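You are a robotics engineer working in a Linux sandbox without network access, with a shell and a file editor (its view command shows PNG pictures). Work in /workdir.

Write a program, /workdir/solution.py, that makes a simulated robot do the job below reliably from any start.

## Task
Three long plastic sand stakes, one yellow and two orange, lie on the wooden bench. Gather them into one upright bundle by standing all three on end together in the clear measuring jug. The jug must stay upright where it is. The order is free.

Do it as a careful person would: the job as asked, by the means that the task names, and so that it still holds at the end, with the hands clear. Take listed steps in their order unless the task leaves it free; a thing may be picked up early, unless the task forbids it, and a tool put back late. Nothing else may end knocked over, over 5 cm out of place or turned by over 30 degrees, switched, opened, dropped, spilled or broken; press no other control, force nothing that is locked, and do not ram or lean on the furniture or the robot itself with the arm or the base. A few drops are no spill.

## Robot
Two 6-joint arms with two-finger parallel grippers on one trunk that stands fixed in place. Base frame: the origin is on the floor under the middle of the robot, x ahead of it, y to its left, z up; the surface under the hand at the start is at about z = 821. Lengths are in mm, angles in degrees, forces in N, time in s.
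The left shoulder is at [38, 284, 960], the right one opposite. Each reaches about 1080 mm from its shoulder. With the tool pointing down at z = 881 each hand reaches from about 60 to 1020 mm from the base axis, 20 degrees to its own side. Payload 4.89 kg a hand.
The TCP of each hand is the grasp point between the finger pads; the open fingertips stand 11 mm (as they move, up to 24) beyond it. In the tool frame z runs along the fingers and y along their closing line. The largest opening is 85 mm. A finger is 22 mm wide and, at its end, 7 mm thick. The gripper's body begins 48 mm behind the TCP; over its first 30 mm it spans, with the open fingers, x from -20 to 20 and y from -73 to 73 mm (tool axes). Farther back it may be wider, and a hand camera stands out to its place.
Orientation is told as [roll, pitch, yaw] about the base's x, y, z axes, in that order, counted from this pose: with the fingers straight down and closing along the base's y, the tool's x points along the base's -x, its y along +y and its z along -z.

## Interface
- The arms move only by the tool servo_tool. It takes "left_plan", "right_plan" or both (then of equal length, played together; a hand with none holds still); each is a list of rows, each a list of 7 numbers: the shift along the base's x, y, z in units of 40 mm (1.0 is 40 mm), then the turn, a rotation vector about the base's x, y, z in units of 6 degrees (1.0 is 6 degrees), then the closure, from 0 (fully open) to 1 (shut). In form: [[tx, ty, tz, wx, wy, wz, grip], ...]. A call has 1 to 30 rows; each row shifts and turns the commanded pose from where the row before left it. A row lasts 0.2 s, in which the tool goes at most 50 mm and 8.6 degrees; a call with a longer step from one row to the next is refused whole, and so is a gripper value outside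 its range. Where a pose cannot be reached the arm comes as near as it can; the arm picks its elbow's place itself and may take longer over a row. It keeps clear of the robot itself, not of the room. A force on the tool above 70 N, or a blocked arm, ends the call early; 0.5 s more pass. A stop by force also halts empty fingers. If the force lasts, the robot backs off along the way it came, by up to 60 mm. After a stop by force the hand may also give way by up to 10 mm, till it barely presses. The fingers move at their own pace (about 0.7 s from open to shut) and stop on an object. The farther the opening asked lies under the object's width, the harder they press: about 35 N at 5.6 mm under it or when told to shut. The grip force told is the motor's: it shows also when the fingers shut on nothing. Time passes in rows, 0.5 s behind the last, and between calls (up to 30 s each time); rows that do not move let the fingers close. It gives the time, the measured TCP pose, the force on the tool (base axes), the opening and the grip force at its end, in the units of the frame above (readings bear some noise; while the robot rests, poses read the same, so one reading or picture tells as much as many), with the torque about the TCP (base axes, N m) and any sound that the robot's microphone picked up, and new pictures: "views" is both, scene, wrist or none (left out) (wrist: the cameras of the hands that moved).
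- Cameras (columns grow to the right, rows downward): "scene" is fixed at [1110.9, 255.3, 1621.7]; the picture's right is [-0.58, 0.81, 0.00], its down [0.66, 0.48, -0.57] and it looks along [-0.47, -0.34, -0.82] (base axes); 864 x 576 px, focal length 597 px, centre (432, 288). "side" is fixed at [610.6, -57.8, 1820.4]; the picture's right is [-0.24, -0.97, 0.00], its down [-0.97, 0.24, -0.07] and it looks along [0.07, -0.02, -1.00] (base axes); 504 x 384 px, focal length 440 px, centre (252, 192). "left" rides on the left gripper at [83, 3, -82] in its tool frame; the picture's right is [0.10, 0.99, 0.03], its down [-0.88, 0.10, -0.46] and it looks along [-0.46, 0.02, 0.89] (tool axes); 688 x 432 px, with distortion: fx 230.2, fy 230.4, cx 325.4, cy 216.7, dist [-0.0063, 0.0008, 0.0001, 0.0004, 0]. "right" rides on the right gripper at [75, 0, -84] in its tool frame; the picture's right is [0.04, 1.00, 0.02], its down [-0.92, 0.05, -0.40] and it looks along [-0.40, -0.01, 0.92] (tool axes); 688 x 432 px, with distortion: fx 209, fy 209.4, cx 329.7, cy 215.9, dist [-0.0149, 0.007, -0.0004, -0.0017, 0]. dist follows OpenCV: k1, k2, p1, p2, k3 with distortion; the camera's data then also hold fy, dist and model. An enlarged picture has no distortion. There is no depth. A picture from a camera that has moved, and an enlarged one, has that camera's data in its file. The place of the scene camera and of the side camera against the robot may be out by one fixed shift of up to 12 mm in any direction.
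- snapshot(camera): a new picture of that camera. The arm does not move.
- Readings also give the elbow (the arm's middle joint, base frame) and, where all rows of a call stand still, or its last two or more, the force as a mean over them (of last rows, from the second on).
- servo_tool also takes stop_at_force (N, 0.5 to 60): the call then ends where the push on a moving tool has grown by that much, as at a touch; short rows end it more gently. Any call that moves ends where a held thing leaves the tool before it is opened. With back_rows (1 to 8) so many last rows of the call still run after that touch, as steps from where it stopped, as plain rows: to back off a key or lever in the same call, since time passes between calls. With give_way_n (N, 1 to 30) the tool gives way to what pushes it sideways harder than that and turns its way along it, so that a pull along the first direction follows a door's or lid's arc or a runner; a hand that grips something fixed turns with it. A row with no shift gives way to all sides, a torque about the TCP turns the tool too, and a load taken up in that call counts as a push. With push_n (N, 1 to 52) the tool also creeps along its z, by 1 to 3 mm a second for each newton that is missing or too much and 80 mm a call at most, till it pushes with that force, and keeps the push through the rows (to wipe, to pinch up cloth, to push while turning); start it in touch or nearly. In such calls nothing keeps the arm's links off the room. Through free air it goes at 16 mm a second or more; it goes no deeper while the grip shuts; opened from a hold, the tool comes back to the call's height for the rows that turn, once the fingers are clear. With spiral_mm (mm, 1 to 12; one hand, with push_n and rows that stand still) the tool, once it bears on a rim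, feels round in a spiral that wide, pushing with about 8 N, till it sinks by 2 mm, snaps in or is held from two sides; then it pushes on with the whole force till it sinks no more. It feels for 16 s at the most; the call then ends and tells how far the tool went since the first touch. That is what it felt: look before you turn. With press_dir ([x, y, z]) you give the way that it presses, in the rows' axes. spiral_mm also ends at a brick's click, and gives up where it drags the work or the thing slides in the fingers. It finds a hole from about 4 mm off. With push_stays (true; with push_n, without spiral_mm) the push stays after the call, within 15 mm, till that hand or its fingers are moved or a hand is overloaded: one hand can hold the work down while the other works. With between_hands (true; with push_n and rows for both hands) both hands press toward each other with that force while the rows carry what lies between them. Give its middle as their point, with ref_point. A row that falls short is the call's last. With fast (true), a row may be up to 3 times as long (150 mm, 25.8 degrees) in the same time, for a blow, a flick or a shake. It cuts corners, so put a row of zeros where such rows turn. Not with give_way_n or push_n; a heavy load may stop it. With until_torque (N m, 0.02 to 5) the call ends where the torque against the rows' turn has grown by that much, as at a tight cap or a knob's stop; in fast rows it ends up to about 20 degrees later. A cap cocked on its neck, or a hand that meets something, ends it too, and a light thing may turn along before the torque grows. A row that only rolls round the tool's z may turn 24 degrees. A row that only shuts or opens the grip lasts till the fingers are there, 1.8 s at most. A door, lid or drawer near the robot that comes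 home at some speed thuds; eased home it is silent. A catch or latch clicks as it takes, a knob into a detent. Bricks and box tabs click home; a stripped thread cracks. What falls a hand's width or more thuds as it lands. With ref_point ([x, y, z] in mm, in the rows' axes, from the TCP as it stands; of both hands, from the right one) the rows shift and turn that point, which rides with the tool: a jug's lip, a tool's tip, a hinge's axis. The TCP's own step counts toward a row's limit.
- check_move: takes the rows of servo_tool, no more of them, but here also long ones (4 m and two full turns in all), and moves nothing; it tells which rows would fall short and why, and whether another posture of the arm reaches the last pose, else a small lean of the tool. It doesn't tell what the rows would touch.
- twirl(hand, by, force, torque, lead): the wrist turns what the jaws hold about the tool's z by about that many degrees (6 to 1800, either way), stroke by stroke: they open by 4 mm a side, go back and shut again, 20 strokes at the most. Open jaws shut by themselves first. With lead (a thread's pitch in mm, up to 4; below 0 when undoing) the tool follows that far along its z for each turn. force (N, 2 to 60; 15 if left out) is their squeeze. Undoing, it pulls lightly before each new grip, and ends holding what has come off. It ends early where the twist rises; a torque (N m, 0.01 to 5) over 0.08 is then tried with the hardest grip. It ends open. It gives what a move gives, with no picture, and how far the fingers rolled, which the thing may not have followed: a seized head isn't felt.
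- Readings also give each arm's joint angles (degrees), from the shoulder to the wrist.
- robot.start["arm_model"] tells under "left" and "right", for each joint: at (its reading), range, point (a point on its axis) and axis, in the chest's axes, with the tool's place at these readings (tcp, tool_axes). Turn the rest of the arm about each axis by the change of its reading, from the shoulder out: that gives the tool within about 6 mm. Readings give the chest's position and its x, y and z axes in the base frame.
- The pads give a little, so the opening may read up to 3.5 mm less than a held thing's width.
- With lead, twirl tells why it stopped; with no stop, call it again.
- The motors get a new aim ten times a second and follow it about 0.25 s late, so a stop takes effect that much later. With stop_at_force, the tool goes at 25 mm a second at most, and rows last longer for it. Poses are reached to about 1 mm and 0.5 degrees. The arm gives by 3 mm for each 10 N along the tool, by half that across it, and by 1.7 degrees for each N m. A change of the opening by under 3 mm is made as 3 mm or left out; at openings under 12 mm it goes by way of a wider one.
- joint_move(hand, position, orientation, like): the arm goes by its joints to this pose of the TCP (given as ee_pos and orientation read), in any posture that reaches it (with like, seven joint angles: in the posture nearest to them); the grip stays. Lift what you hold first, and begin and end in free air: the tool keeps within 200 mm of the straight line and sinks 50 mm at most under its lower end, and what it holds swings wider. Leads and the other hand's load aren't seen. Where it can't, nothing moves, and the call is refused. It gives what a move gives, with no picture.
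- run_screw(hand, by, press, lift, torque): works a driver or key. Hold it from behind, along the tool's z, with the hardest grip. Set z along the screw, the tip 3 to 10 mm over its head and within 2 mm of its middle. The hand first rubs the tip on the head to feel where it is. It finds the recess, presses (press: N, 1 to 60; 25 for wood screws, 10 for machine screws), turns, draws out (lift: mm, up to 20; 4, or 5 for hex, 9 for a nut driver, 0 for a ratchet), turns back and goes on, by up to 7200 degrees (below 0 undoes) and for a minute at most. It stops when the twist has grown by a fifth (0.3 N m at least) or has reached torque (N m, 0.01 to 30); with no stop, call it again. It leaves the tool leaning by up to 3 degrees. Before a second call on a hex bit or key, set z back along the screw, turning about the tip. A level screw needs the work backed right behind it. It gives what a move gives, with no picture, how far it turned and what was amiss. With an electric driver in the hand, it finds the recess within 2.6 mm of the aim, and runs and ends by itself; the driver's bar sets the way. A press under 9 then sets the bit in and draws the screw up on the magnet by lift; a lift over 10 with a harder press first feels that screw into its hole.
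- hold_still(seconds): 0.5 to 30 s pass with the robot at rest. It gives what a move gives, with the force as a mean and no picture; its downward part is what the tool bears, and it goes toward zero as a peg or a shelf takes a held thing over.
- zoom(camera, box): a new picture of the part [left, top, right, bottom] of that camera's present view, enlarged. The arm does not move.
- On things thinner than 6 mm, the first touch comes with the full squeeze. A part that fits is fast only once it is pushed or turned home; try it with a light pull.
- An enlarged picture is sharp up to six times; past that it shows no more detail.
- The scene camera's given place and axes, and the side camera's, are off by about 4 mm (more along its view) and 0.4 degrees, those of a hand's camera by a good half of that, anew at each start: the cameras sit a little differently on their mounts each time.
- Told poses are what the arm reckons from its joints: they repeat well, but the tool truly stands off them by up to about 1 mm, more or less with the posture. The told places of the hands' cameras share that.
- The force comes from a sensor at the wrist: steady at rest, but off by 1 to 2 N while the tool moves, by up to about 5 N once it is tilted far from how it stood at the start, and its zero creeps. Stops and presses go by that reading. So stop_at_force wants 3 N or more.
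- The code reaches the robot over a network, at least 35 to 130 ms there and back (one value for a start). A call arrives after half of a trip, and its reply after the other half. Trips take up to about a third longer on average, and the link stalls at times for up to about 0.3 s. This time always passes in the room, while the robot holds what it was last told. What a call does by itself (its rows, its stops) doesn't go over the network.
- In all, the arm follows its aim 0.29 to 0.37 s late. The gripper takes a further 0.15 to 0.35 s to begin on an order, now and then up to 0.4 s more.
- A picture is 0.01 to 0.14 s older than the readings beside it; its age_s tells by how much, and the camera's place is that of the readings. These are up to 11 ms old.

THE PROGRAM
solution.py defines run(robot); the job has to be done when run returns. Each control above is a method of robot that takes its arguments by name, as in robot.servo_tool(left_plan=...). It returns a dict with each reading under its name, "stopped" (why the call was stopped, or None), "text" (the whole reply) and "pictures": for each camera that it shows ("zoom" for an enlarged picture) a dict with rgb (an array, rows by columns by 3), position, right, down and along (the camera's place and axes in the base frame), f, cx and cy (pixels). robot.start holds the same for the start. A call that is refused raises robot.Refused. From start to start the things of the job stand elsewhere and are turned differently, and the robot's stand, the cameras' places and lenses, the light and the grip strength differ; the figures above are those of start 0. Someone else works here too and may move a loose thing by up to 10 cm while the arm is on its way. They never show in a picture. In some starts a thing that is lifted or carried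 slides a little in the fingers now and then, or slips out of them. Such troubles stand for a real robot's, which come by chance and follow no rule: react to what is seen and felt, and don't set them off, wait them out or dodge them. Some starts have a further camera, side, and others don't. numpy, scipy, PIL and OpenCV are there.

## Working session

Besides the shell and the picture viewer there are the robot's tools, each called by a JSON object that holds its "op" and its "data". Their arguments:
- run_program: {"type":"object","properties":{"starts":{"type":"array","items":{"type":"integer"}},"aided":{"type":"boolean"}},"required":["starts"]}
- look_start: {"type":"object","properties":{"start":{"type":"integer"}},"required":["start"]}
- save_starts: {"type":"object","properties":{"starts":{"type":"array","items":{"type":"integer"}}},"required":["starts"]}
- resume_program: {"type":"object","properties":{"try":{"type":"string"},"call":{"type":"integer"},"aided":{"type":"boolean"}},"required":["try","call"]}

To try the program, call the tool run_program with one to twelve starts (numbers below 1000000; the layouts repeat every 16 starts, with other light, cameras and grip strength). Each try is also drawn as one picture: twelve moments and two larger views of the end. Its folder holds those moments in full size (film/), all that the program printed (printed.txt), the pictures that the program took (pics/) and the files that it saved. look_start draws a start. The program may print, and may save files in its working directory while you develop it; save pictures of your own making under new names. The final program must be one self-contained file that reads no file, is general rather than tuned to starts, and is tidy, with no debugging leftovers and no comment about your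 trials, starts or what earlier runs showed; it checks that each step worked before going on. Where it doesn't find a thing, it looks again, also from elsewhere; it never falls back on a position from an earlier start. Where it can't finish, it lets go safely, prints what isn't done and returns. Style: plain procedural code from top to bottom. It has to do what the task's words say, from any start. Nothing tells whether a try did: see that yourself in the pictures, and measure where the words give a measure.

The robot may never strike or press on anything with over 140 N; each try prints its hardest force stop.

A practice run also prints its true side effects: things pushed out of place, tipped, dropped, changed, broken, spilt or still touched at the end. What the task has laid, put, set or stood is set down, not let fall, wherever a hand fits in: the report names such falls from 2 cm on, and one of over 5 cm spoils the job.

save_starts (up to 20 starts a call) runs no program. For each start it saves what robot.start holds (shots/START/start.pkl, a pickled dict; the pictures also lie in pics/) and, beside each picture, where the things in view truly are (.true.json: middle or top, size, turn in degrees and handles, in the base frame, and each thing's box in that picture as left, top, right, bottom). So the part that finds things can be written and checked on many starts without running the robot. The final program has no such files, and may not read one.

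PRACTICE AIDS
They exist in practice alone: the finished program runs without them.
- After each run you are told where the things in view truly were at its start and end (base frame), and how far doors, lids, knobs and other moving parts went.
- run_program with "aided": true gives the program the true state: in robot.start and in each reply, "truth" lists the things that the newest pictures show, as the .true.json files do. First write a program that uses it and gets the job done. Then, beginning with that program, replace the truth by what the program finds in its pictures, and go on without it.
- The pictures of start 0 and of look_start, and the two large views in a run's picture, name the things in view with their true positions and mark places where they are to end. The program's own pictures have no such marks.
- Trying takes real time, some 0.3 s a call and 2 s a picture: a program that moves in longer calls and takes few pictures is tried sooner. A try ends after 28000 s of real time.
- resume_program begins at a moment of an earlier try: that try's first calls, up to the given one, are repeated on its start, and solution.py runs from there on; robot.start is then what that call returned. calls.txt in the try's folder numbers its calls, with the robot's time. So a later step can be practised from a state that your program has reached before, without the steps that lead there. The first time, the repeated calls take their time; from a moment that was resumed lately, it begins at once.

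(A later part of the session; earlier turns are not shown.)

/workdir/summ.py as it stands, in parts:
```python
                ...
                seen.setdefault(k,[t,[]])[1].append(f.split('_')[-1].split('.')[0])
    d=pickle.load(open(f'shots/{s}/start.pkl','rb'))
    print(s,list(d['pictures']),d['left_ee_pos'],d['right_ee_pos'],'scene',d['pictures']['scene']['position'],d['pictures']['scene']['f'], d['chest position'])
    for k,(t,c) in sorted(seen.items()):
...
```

View /workdir/v/s0.png

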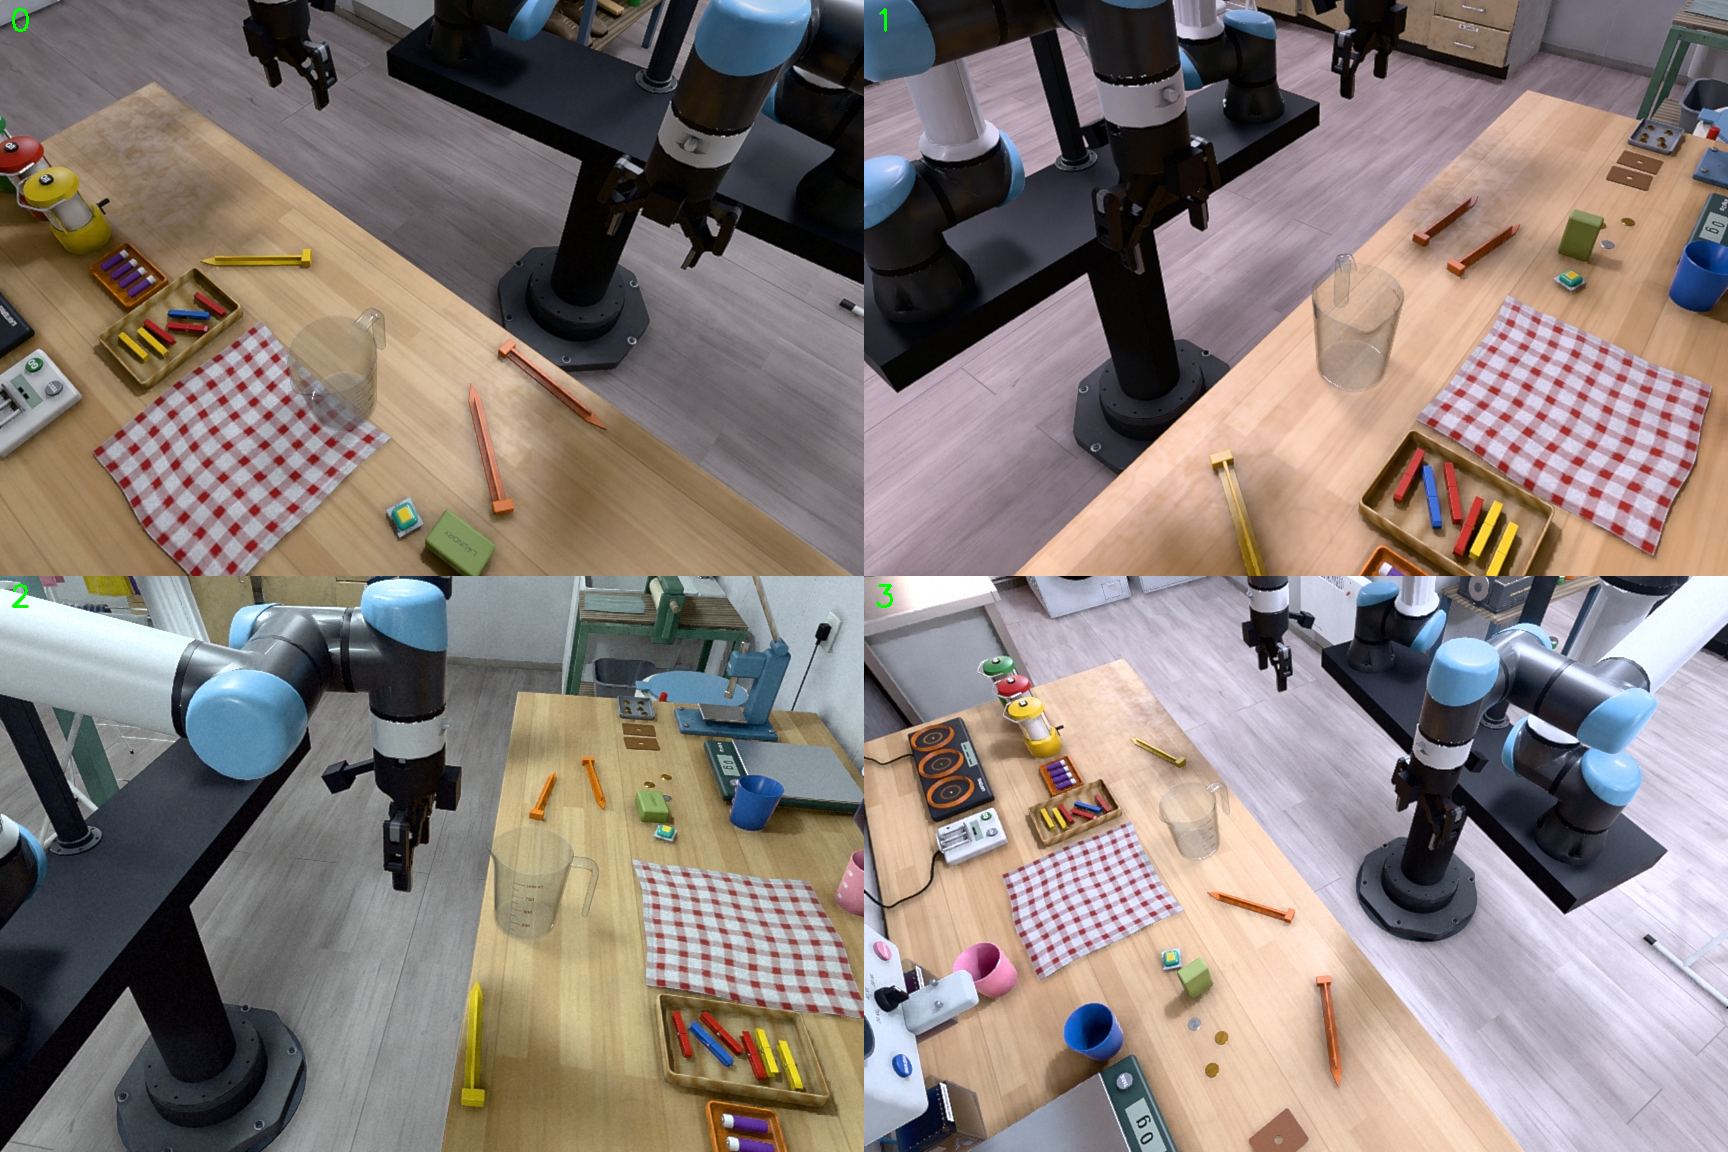

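View /workdir/v/s1.png

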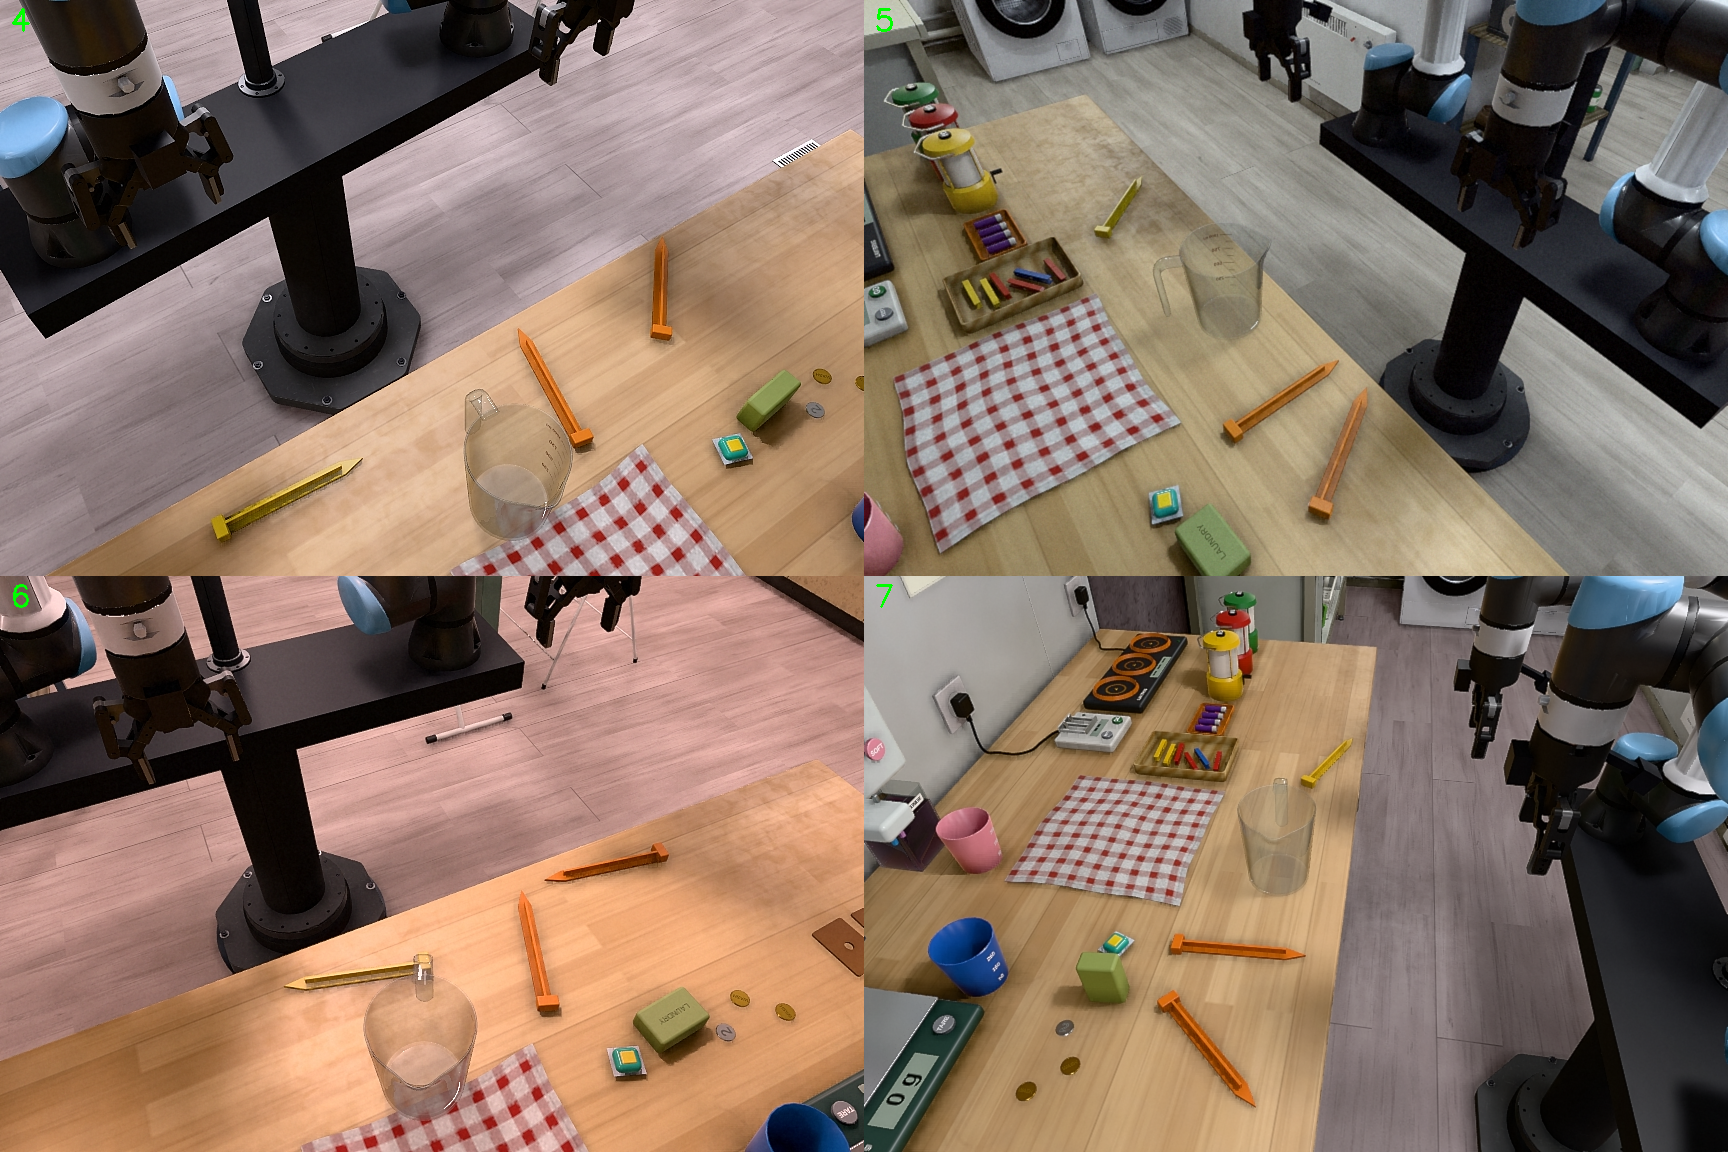

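View /workdir/v/s2.png

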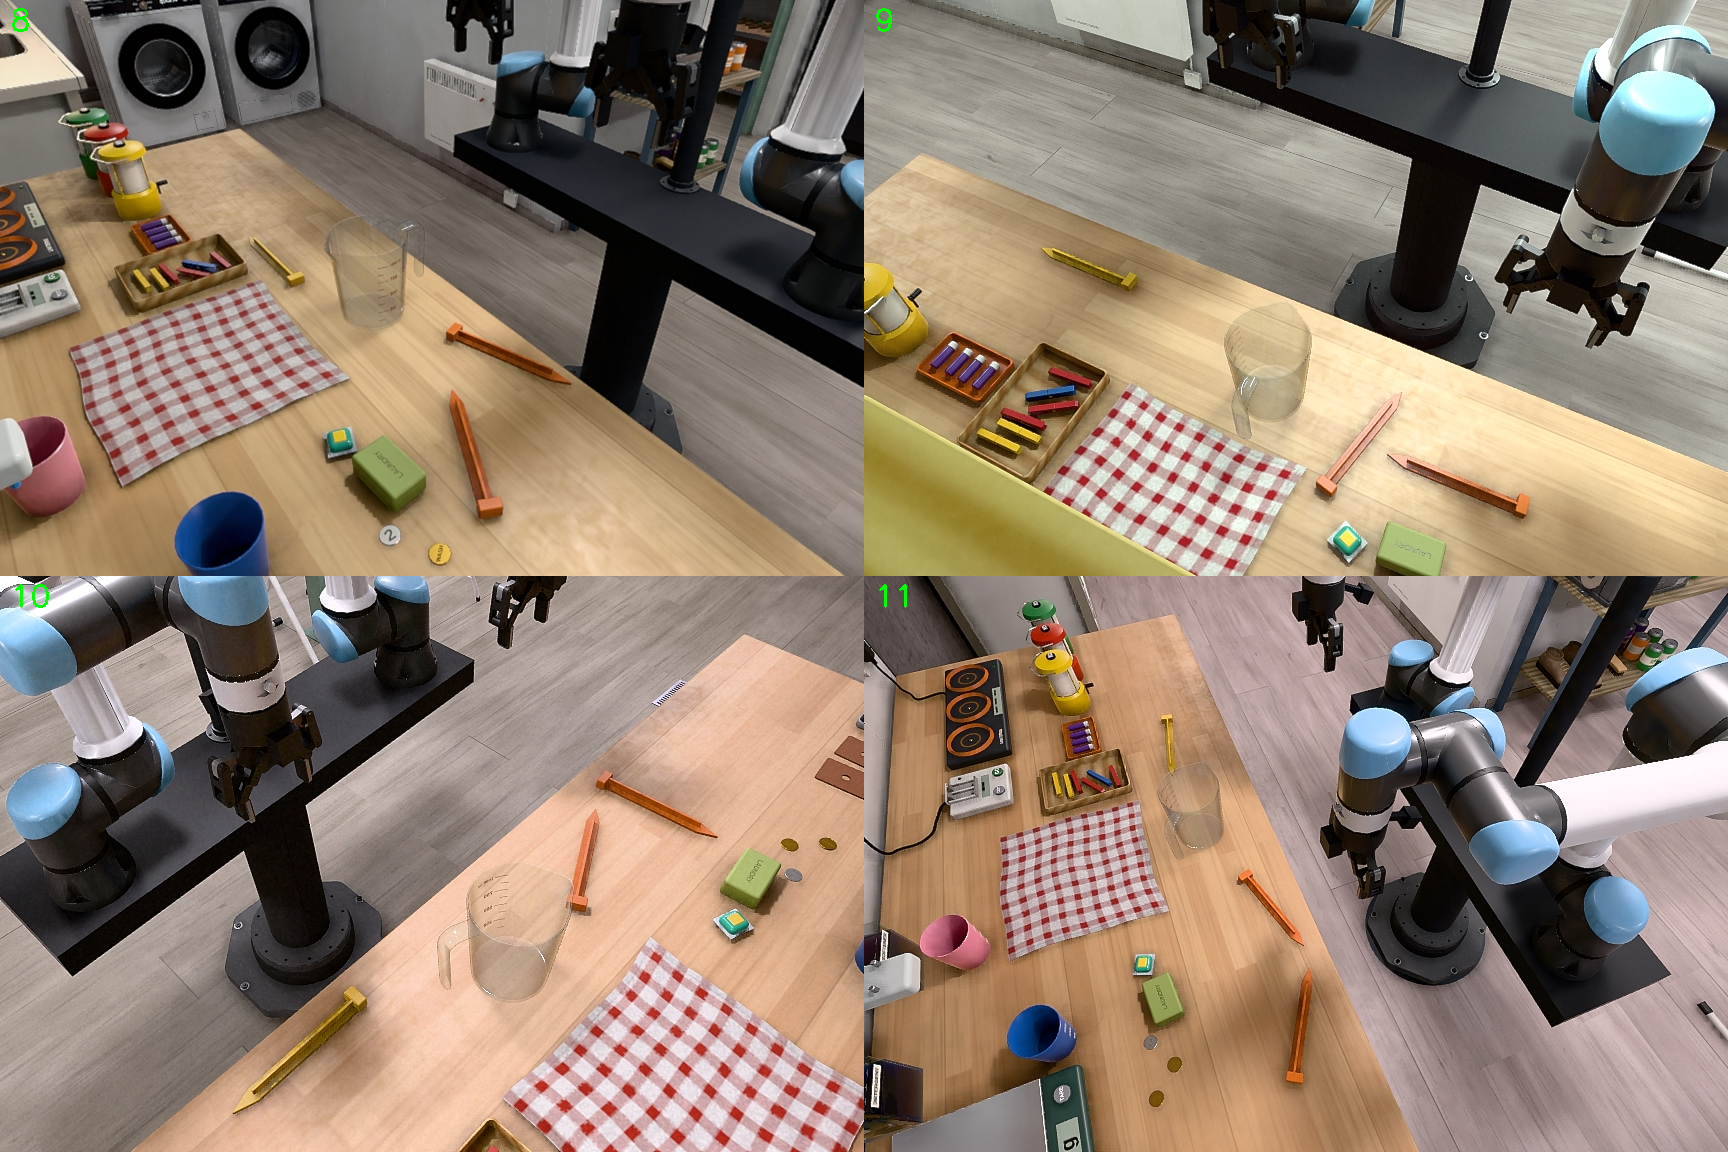

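View /workdir/v/s3.png

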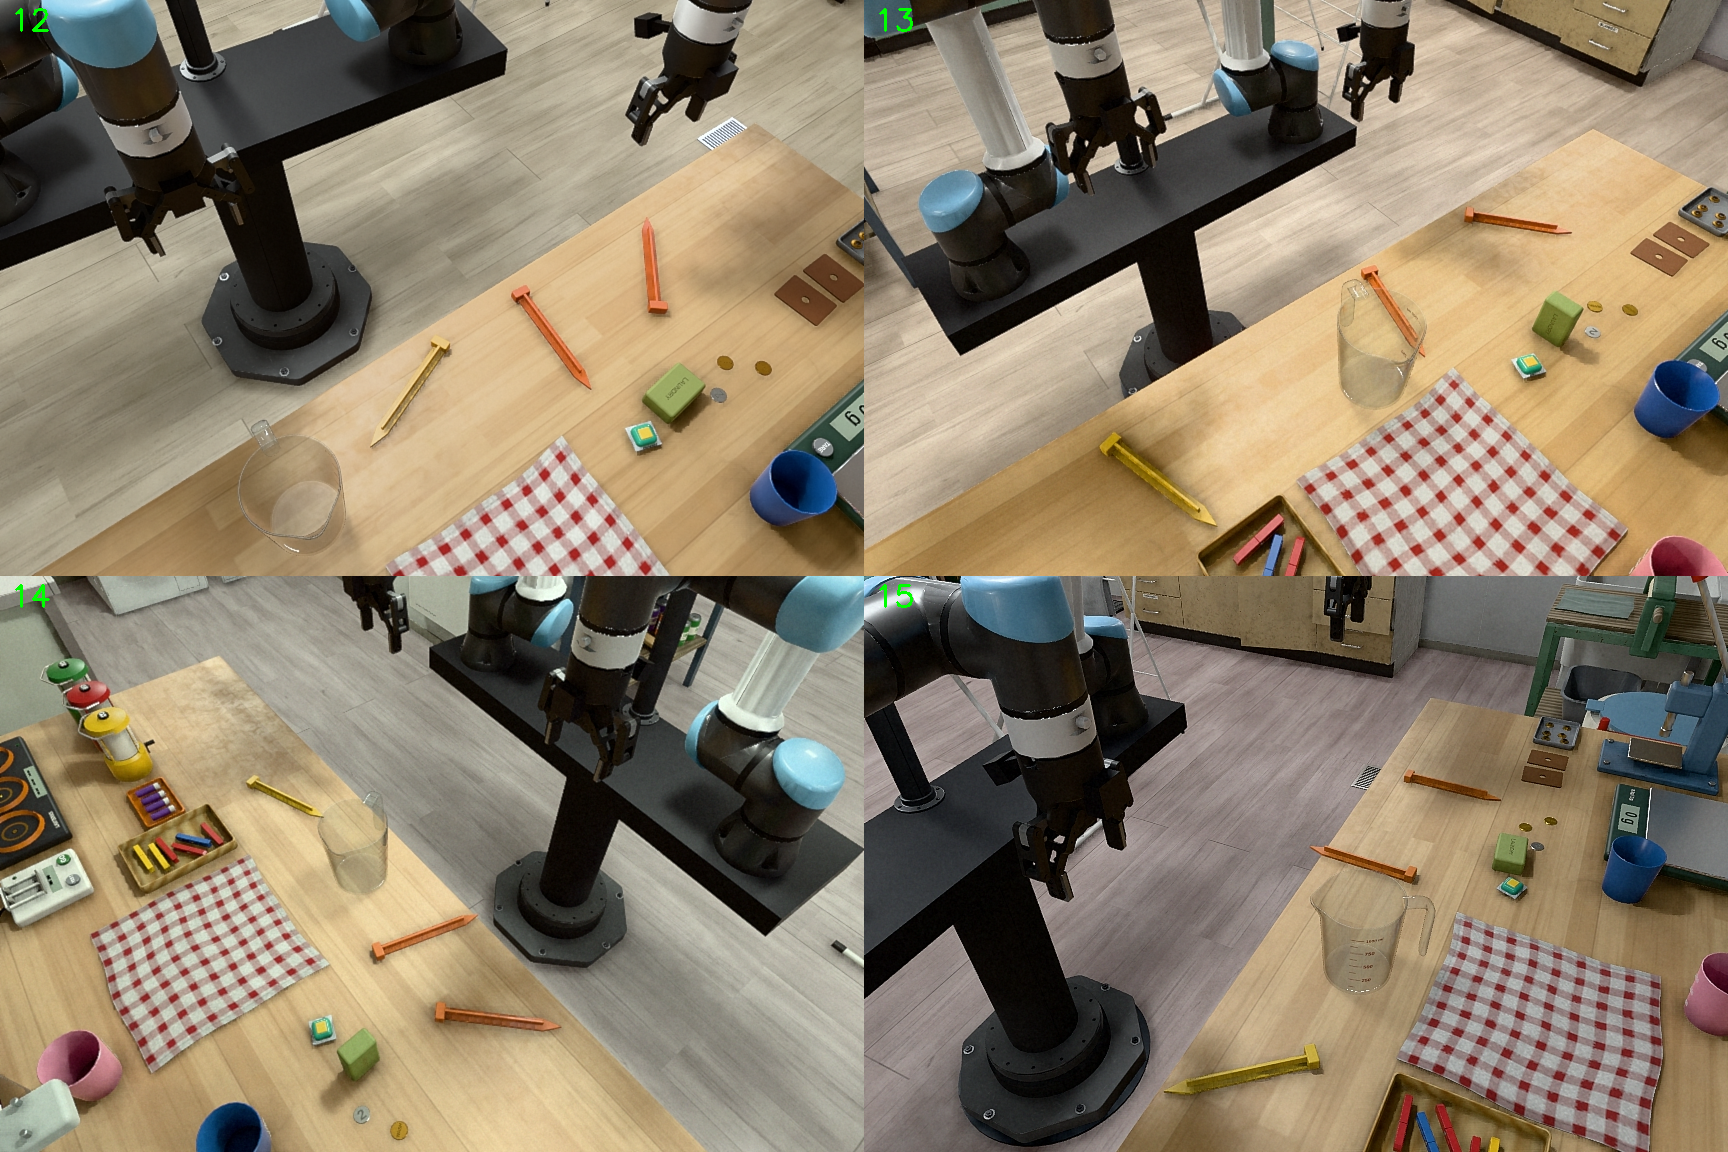

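```bash
cd /workdir; cat > mont.py <<'E'
import pickle,sys,numpy as np,cv2
cam=sys.argv[1]; out=sys.argv[2]; n=int(sys.argv[3]); ss=list(map(int,sys.argv[4:]))
ims=[]
for s in ss:
    d=pickle.load(open(f'shots/{s}/start.pkl','rb'))
    p=d['pictures'][cam]; print(s,p['position'],p['along'],p['f'],p['rgb'].shape,p.get('dist'),p.get('model'),p['cx'],p['cy'])
    im=np.array(p['rgb'])[:,:,::-1].copy()
    cv2.putText(im,str(s),(10,30),0,1,(0,255,0),2); ims.append(im)
while len(ims)%n: ims.append(ims[0]*0)
cv2.imwrite(out,np.vstack([np.hstack(ims[i:i+n]) for i in range(0,len(ims),n)]))
E
python3 mont.py side v/a.png 4 $(seq 0 15); python3 mont.py left v/b.png 3 1 2 3 4 5 6 7 8 9;  python3 mont.py right v/c.png 3 $(seq 0 15)
```

```text
0 [ 610.6  -57.8 1820.4] [ 0.0657 -0.0164 -0.9977] 440.2 (384, 504, 3) None None 252.0 192.0
1 [ 724.4   88.7 1887.1] [ 0.0079 -0.1706 -0.9853] 337.7 (384, 504, 3) None None 252.0 192.0
2 [ 591.6  351.6 1870.9] [ 0.1269 -0.333  -0.9343] 398.1 (384, 504, 3) None None 252.0 192.0
3 [ 657.6   55.3 1993.7] [ 0.0136  0.0749 -0.9971] 308.7 (384, 504, 3) None None 252.0 192.0
4 [ 745.9  111.3 1835. ] [-0.0682 -0.2434 -0.9675] 357.5 (384, 504, 3) None None 252.0 192.0
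5 [1009.1   41.9 1906.1] [-0.3411 -0.0729 -0.9372] 454.0 (384, 504, 3) None None 252.0 192.0
6 [ 679.6  275.1 1759.6] [-9.000e-04 -1.101e-01 -9.939e-01] 459.9 (384, 504, 3) None None 252.0 192.0
7 [ 757.    45.4 2082.4] [-0.0837 -0.0329 -0.9959] 444.9 (384, 504, 3) None None 252.0 192.0
8 [ 938.9   25.1 1854.6] [-0.288   0.1018 -0.9522] 483.0 (384, 504, 3) None None 252.0 192.0
9 [ 767.9 -136.2 1888.5] [-0.0969  0.1229 -0.9877] 380.0 (384, 504, 3) None None 252.0 192.0
10 [ 953.9  -56.5 1990.7] [-0.3185 -0.0241 -0.9476] 483.4 (384, 504, 3) None None 252.0 192.0
11 [ 904.7   40.2 2029.6] [-0.3039 -0.0602 -0.9508] 397.9 (384, 504, 3) None None 252.0 192.0
12 [ 506.3  106.7 1840.2] [ 0.1686 -0.0178 -0.9855] 438.0 (384, 504, 3) None None 252.0 192.0
13 [1048.  -273.3 2294.6] [-0.3031  0.1897 -0.9339] 527.5 (384, 504, 3) None None 252.0 192.0
14 [ 727.6  100.9 1892.5] [-0.0815 -0.0361 -0.996 ] 488.3 (384, 504, 3) None None 252.0 192.0
15 [ 702.   330.6 1837.4] [ 0.0263 -0.2855 -0.958 ] 360.7 (384, 504, 3) None None 252.0 192.0
1 [ 456.4  156.7 1187.2] [ 0.4755 -0.0502 -0.8783] 208.7 (432, 688, 3) [-0.0459  0.022   0.0006 -0.0001  0.    ] radial 338.9 220.9
2 [ 428.4  346.1 1184. ] [ 0.3929  0.0077 -0.9196] 200.4 (432, 688, 3) [0.0277 0.0038 0.0006 0.0001 0.    ] radial 342.5 210.2
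3 [ 447.3  398.6 1161.3] [ 0.3726  0.0128 -0.9279] 229.3 (432, 688, 3) [-0.0426  0.011   0.0003  0.0005  0.    ] radial 342.3 217.5
4 [ 457.6  138.7 1223. ] [ 0.4373  0.0695 -0.8966] 196.2 (432, 688, 3) [ 0.0104 -0.0041 -0.0023  0.0003  0.    ] radial 343.8 223.1
5 [ 413.2  263.2 1226.3] [ 0.3807 -0.0255 -0.9244] 282.2 (432, 688, 3) [ 0.0213 -0.0235 -0.0009  0.0012  0.    ] radial 344.0 228.2
6 [ 461.6  376.4 1190.7] [ 0.3797  0.0569 -0.9233] 218.7 (432, 688, 3) [ 0.0131  0.0032  0.0001 -0.0016  0.    ] radial 346.5 205.0
7 [ 340.6  215.3 1338.8] [ 0.3821  0.0042 -0.9242] 216.3 (432, 688, 3) [ 0.0081  0.0028  0.0002 -0.0007  0.    ] radial 356.3 218.7
8 [ 421.   262.6 1233.1] [ 0.3632  0.0388 -0.9309] 242.8 (432, 688, 3) [-0.0469  0.0003  0.0002 -0.0002  0.    ] radial 335.0 208.9
9 [ 599.   331.8 1135.2] [ 0.4808 -0.0196 -0.8766] 189.7 (432, 688, 3) [ 0.0078  0.0094  0.0013 -0.0011  0.    ] radial 323.9 214.2
0 [ 544.1 -342.  1145.5] [ 0.3966 -0.0081 -0.918 ] 209.0 (432, 688, 3) [-0.0149  0.007  -0.0004 -0.0017  0.    ] radial 329.7 215.9
1 [ 524.8 -324.4 1201.4] [ 0.4588 -0.0535 -0.887 ] 179.0 (432, 688, 3) [ 0.0237  0.0009  0.0009 -0.0004  0.    ] radial 340.1 224.2
2 [ 540.9 -218.7 1125.9] [ 0.3744 -0.0376 -0.9265] 203.9 (432, 688, 3) [ 0.0187  0.0033 -0.0006  0.0005  0.    ] radial 349.2 221.0
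3 [ 476.9  -86.5 1163. ] [ 0.4066 -0.0682 -0.9111] 243.1 (432, 688, 3) [-0.0173 -0.0011 -0.0011  0.0008  0.    ] radial 348.3 203.0
4 [ 403.3 -367.1 1240.5] [ 0.4022  0.0681 -0.913 ] 198.9 (432, 688, 3) [ 0.024   0.0105 -0.0006  0.0011  0.    ] radial 334.8 213.0
5 [ 456.9 -176.7 1241.4] [ 0.4753  0.0586 -0.8779] 232.2 (432, 688, 3) [-0.0272  0.0275 -0.0007 -0.001   0.    ] radial 364.0 219.0
6 [ 470.3 -110.8 1158.5] [ 0.4547 -0.0573 -0.8888] 263.6 (432, 688, 3) [ 0.0232 -0.019  -0.0003 -0.0009  0.    ] radial 355.7 216.3
7 [ 387.  -105.4 1273.8] [ 0.467  -0.0569 -0.8824] 290.5 (432, 688, 3) [-0.0284 -0.009  -0.0009 -0.0011  0.    ] radial 327.9 217.2
8 [ 385.3  -98.9 1251.6] [ 0.4068 -0.045  -0.9124] 214.7 (432, 688, 3) [ 0.0157  0.0159 -0.001  -0.0006  0.    ] radial 340.8 229.0
9 [ 455.8 -158.  1206.6] [ 0.4406  0.0424 -0.8967] 225.1 (432, 688, 3) [ 0.0101 -0.0066  0.0007  0.0008  0.    ] radial 359.1 222.6
10 [ 414.  -271.6 1263.7] [ 0.4792 -0.0539 -0.8761] 228.0 (432, 688, 3) [ 0.0173 -0.0027 -0.0006  0.001   0.    ] radial 338.3 208.4
11 [ 348.4 -194.8 1341.2] [ 0.4865 -0.0051 -0.8737] 240.0 (432, 688, 3) [-0.0192 -0.002   0.0001  0.0006  0.    ] radial 357.2 216.4
12 [ 457.6 -151.9 1146.2] [ 0.4034  0.0619 -0.913 ] 192.6 (432, 688, 3) [-0.0297  0.006  -0.0018  0.0013  0.    ] radial 323.4 210.8
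13 [ 419.6 -257.1 1316.4] [ 0.4571 -0.0249 -0.889 ] 251.2 (432, 688, 3) [-0.0446  0.0019 -0.001   0.0005  0.    ] radial 344.9 225.3
14 [ 457.6 -168.6 1216.7] [ 0.3802 -0.029  -0.9244] 210.0 (432, 688, 3) [-0.0092  0.0187 -0.0013 -0.0017  0.    ] radial 339.6 219.0
15 [ 492.3 -249.8 1142.9] [ 0.4465 -0.0168 -0.8946] 236.9 (432, 688, 3) [-0.0078 -0.0022 -0.0003  0.0011  0.    ] radial 358.7 219.4
```

View /workdir/v/a.png

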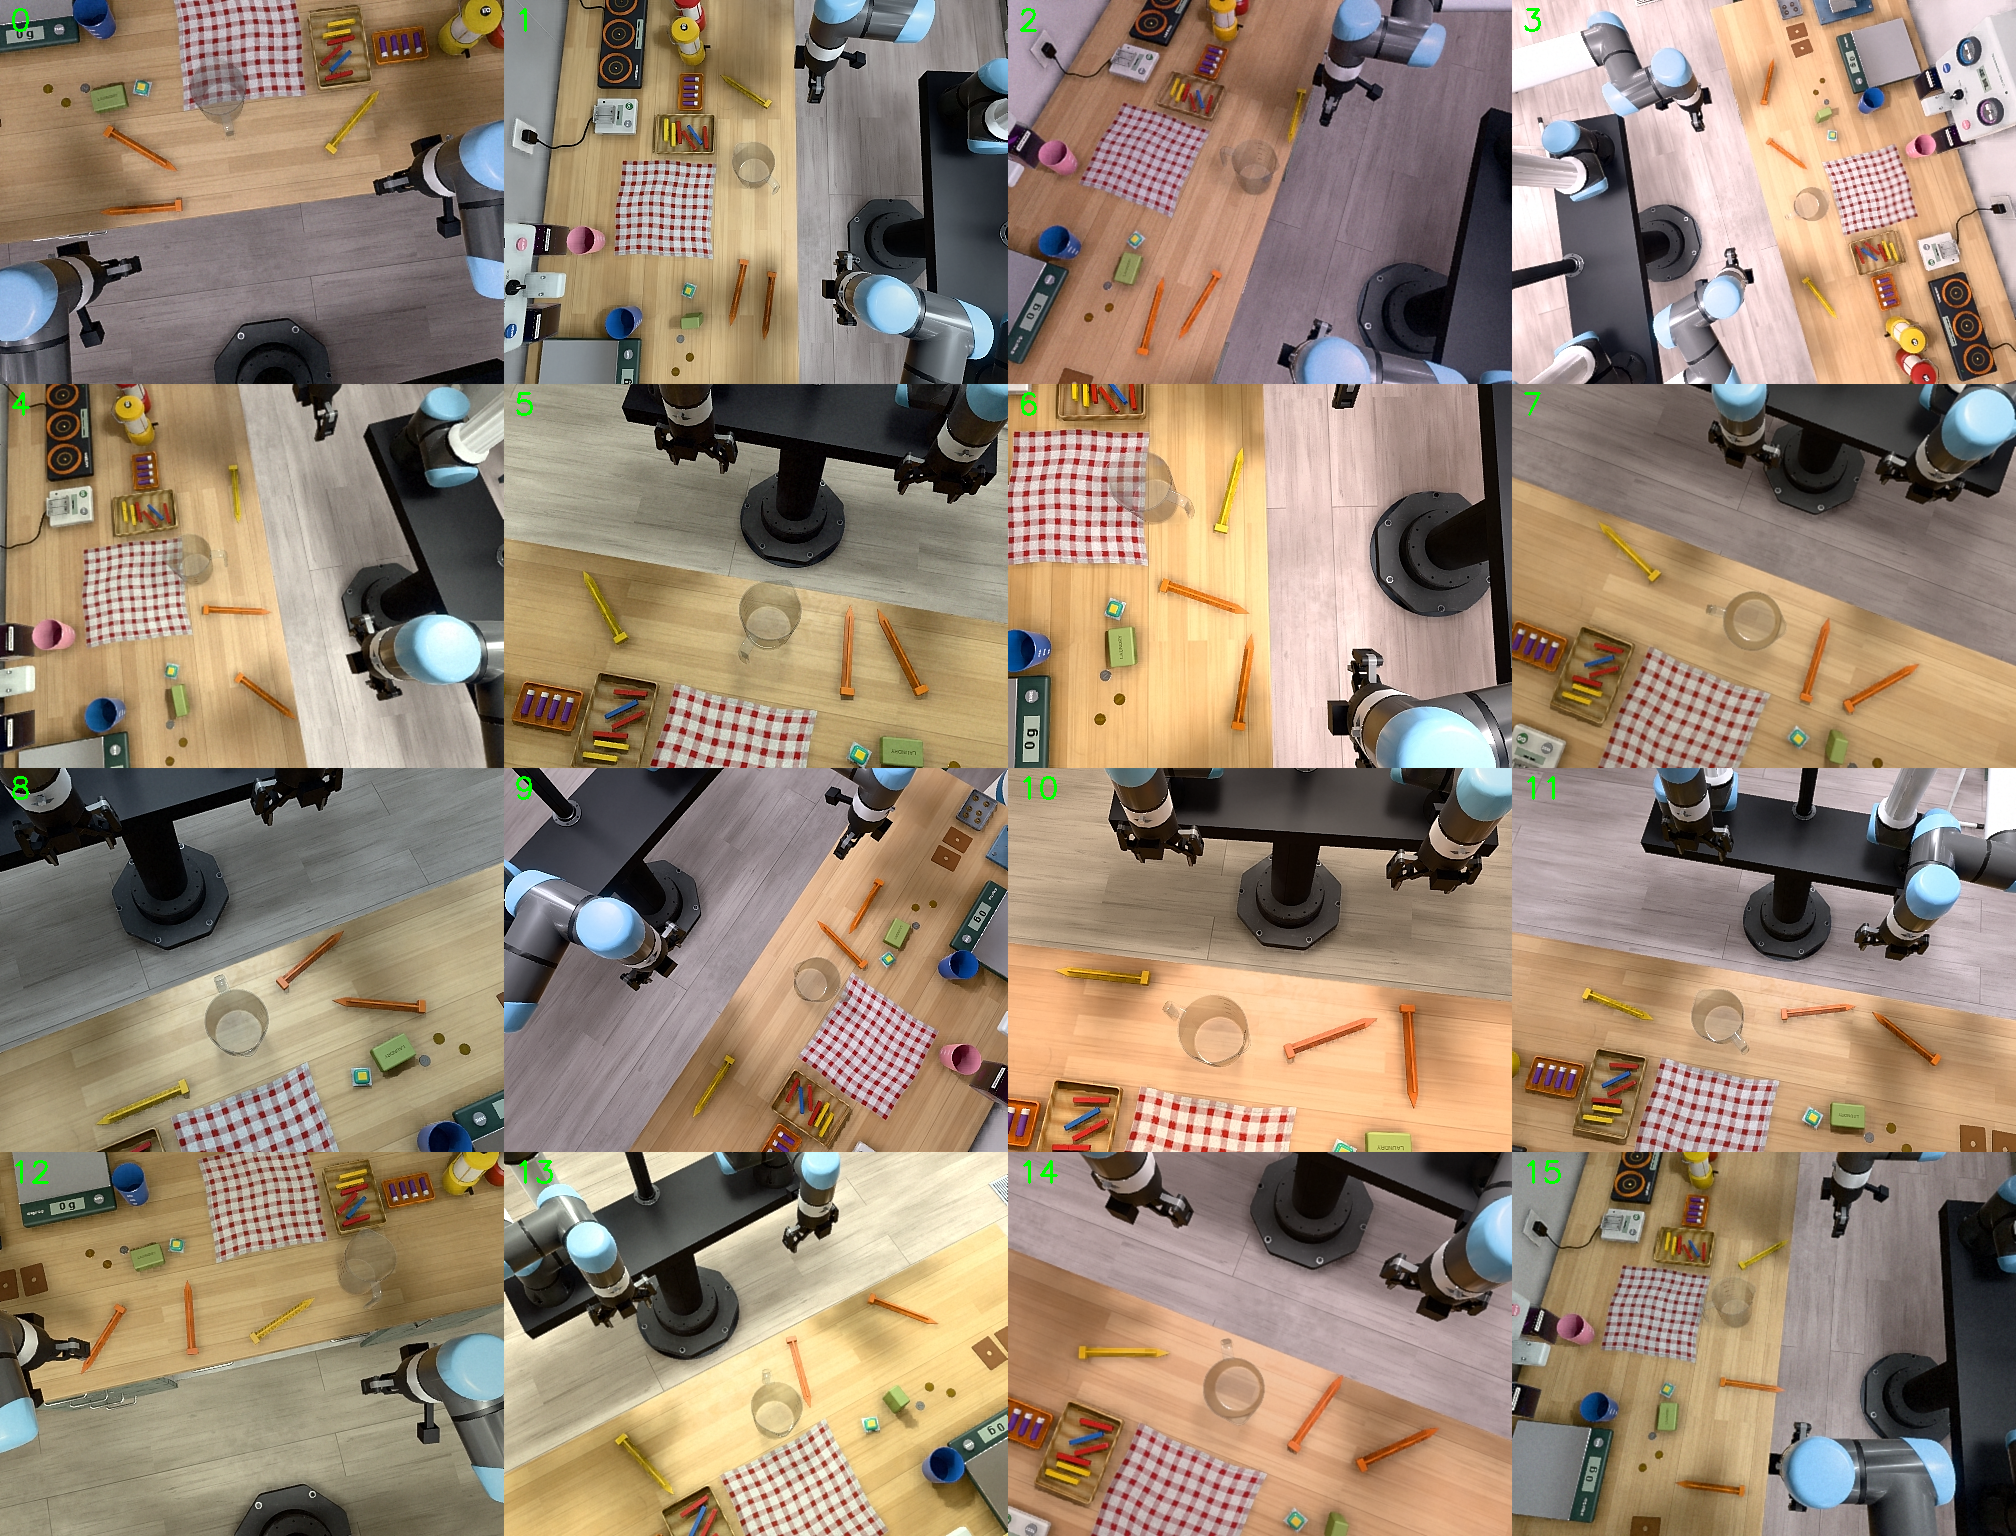

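View /workdir/v/b.png

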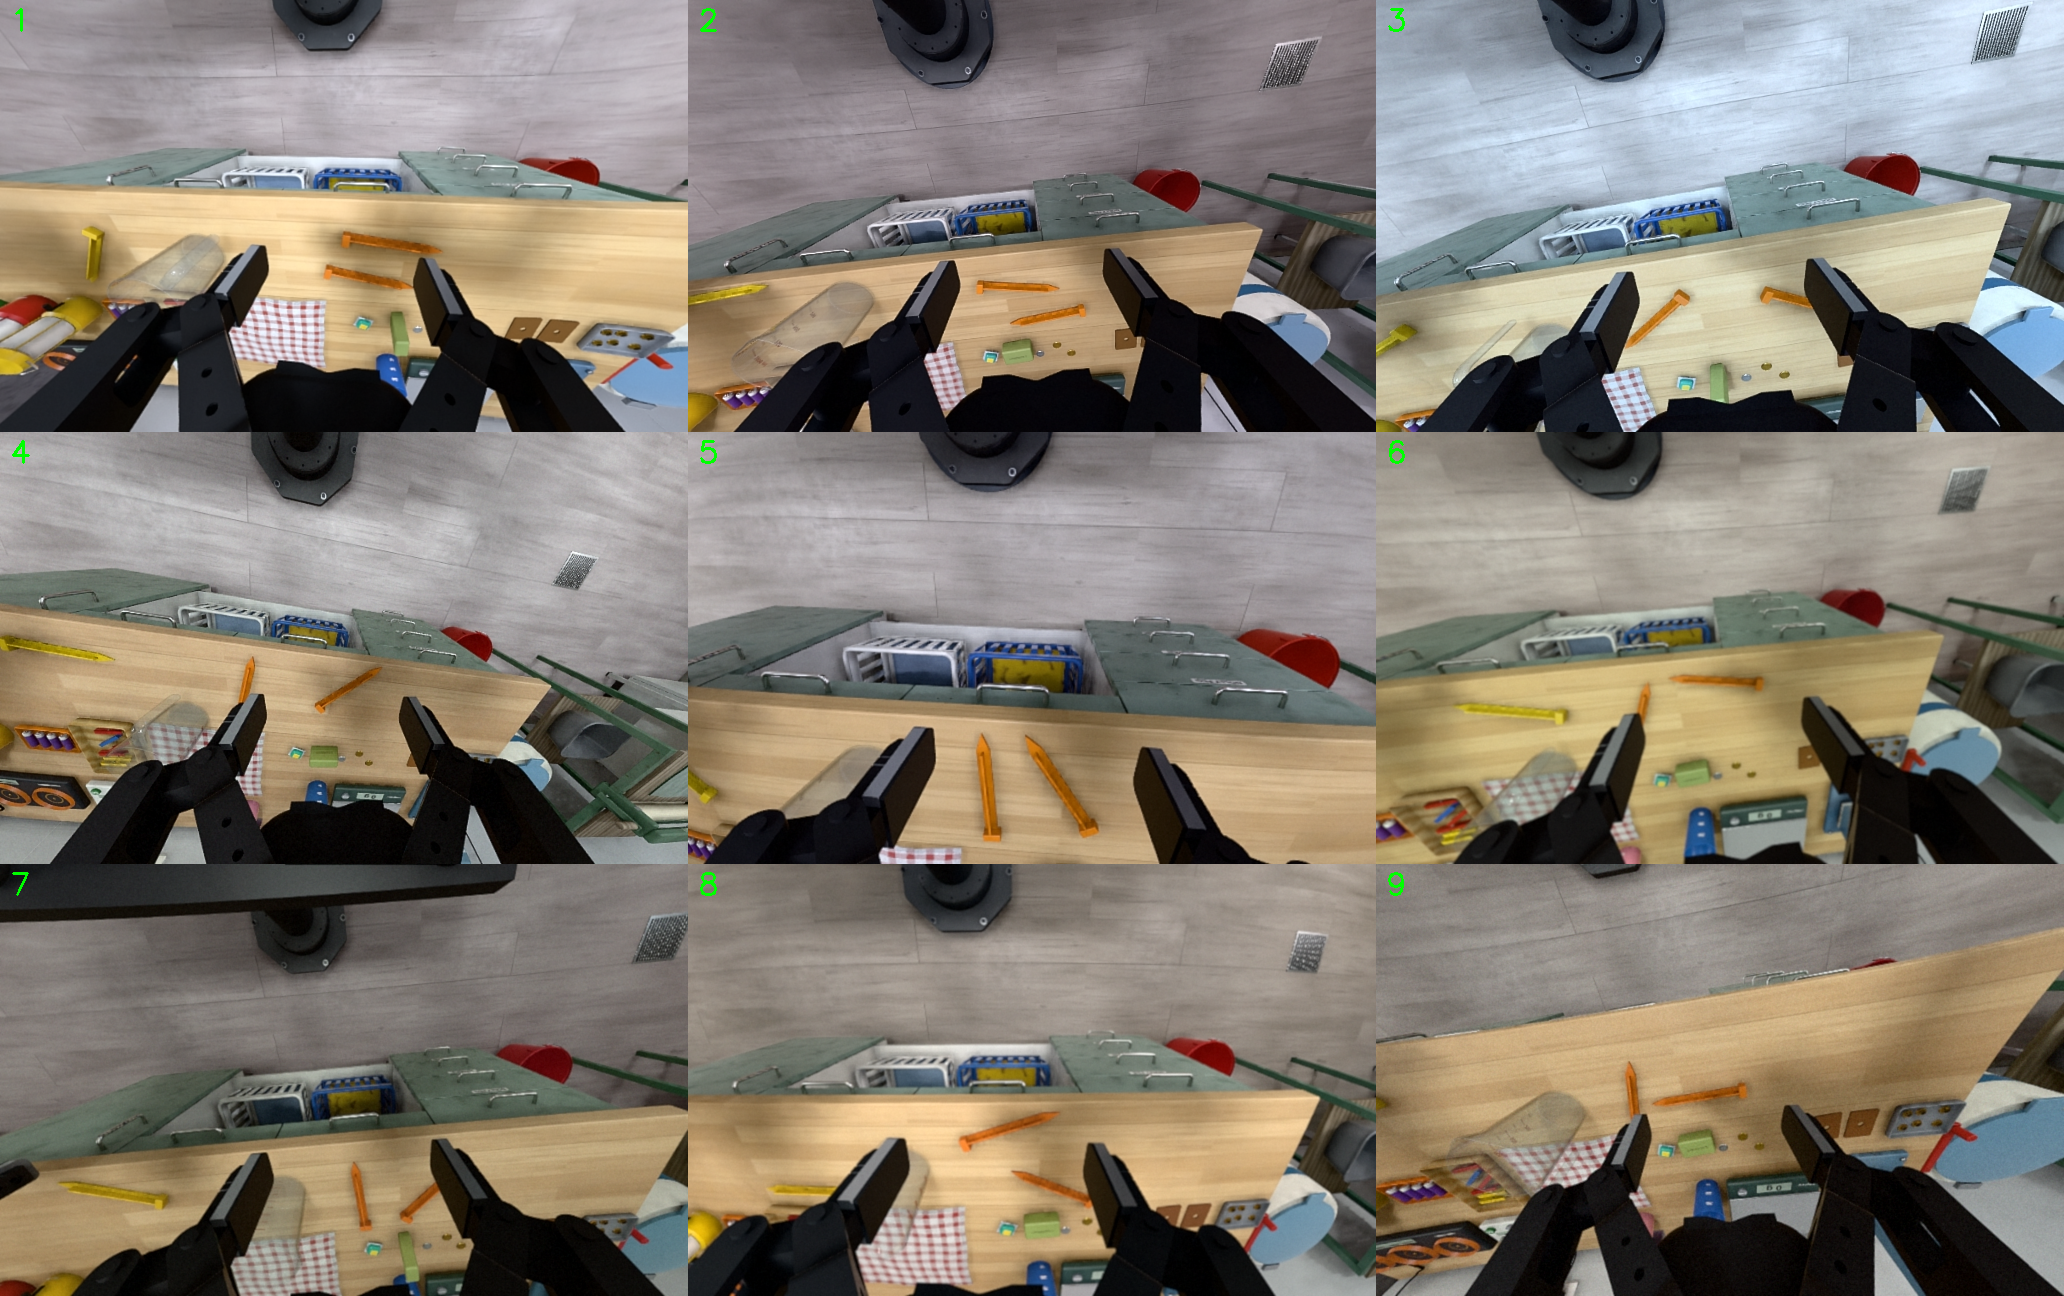

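```bash
cd /workdir; cat > solution.py <<'E'
import numpy as np, pickle
from scipy.spatial.transform import Rotation as Rot
R0=np.diag([-1.,1,-1])
def pose(st,h):
    return np.array(st[h+'_ee_pos'],float), Rot.from_euler('xyz',st[h+'_orientation'],degrees=True).as_matrix()@R0
def go(robot,st,h,p,R,g=0,**kw):
    p0,Ra=pose(st,h); w=Rot.from_matrix(R@Ra.T).as_rotvec(degrees=True); d=np.array(p)-p0
    n=int(max(1,np.ceil(np.linalg.norm(d)/40),np.ceil(np.linalg.norm(w)/8)))
    return robot.servo_tool(**{h+'_plan':[[*(d/n/40),*(w/n/6),g]]*n+[[0]*6+[g]]},**kw)
def proj(c,P):
    d=np.array(P)-c['position']; z=d@c['along']
    return np.array([c['cx']+c['f']*(d@c['right'])/z,c['cy']+c['f']*(d@c['down'])/z])
def E(r,p,y): return Rot.from_euler('xyz',[r,p,y],degrees=True).as_matrix()@R0
def run(robot):
    st=robot.start
    print(st['truth'] if not isinstance(st['truth'],list) else [t for t in st['truth'] if 'stake' in t['name'] or 'jug' in t['name']])
    out=[]
    def zoom(cam,P,w,hh):
        c=robot.snapshot(camera=cam)['pictures'][cam]; u=proj(c,P)
        r=robot.zoom(camera=cam,box=[int(u[0]-w),int(u[1]-hh),int(u[0]+w),int(u[1]+hh)]); z=r['pictures']['zoom']
        print(cam,u,w,hh,z['rgb'].shape,{k:v for k,v in z.items() if k!='rgb'},list(r)); out.append(z)
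    zoom('scene',np.array(st['right_ee_pos'])+[0,0,60],110,110)
    S=np.array([685,241,859.]); J=np.array([742,-150,855.])
    st=go(robot,st,'left',S+[0,0,90],E(0,0,0),0.5); print(st['text'])
    zoom('left',S,130,50)
    st=go(robot,st,'left',S+[-130,0,50],E(0,-55,0),0); print(st['text'])
    zoom('left',S,110,40)
    st=go(robot,st,'left',S+[-130,0,250],E(0,0,0),0)
    st=go(robot,st,'right',J+[50,0,280],E(0,0,0),0); print(st['text'])
    zoom('right',J+[0,0,100],100,100)
    st=go(robot,st,'right',J+[-250,0,280],E(0,0,0),0)
    st=go(robot,st,'right',J+[-220,0,140],E(0,-65,0),0); print(st['text'])
    zoom('right',J+[0,0,70],80,70)
    zoom('scene',np.array(st['right_ee_pos'])+[-60,0,0],110,110)
    zoom('side',np.array(st['right_ee_pos'])+[-60,0,0],60,60)
    print(robot.check_move(right_plan=[[20,0,0,0,0,0,0]]))
    pickle.dump(out,open('z.pkl','wb'))
E
```

```text
(no output)
```

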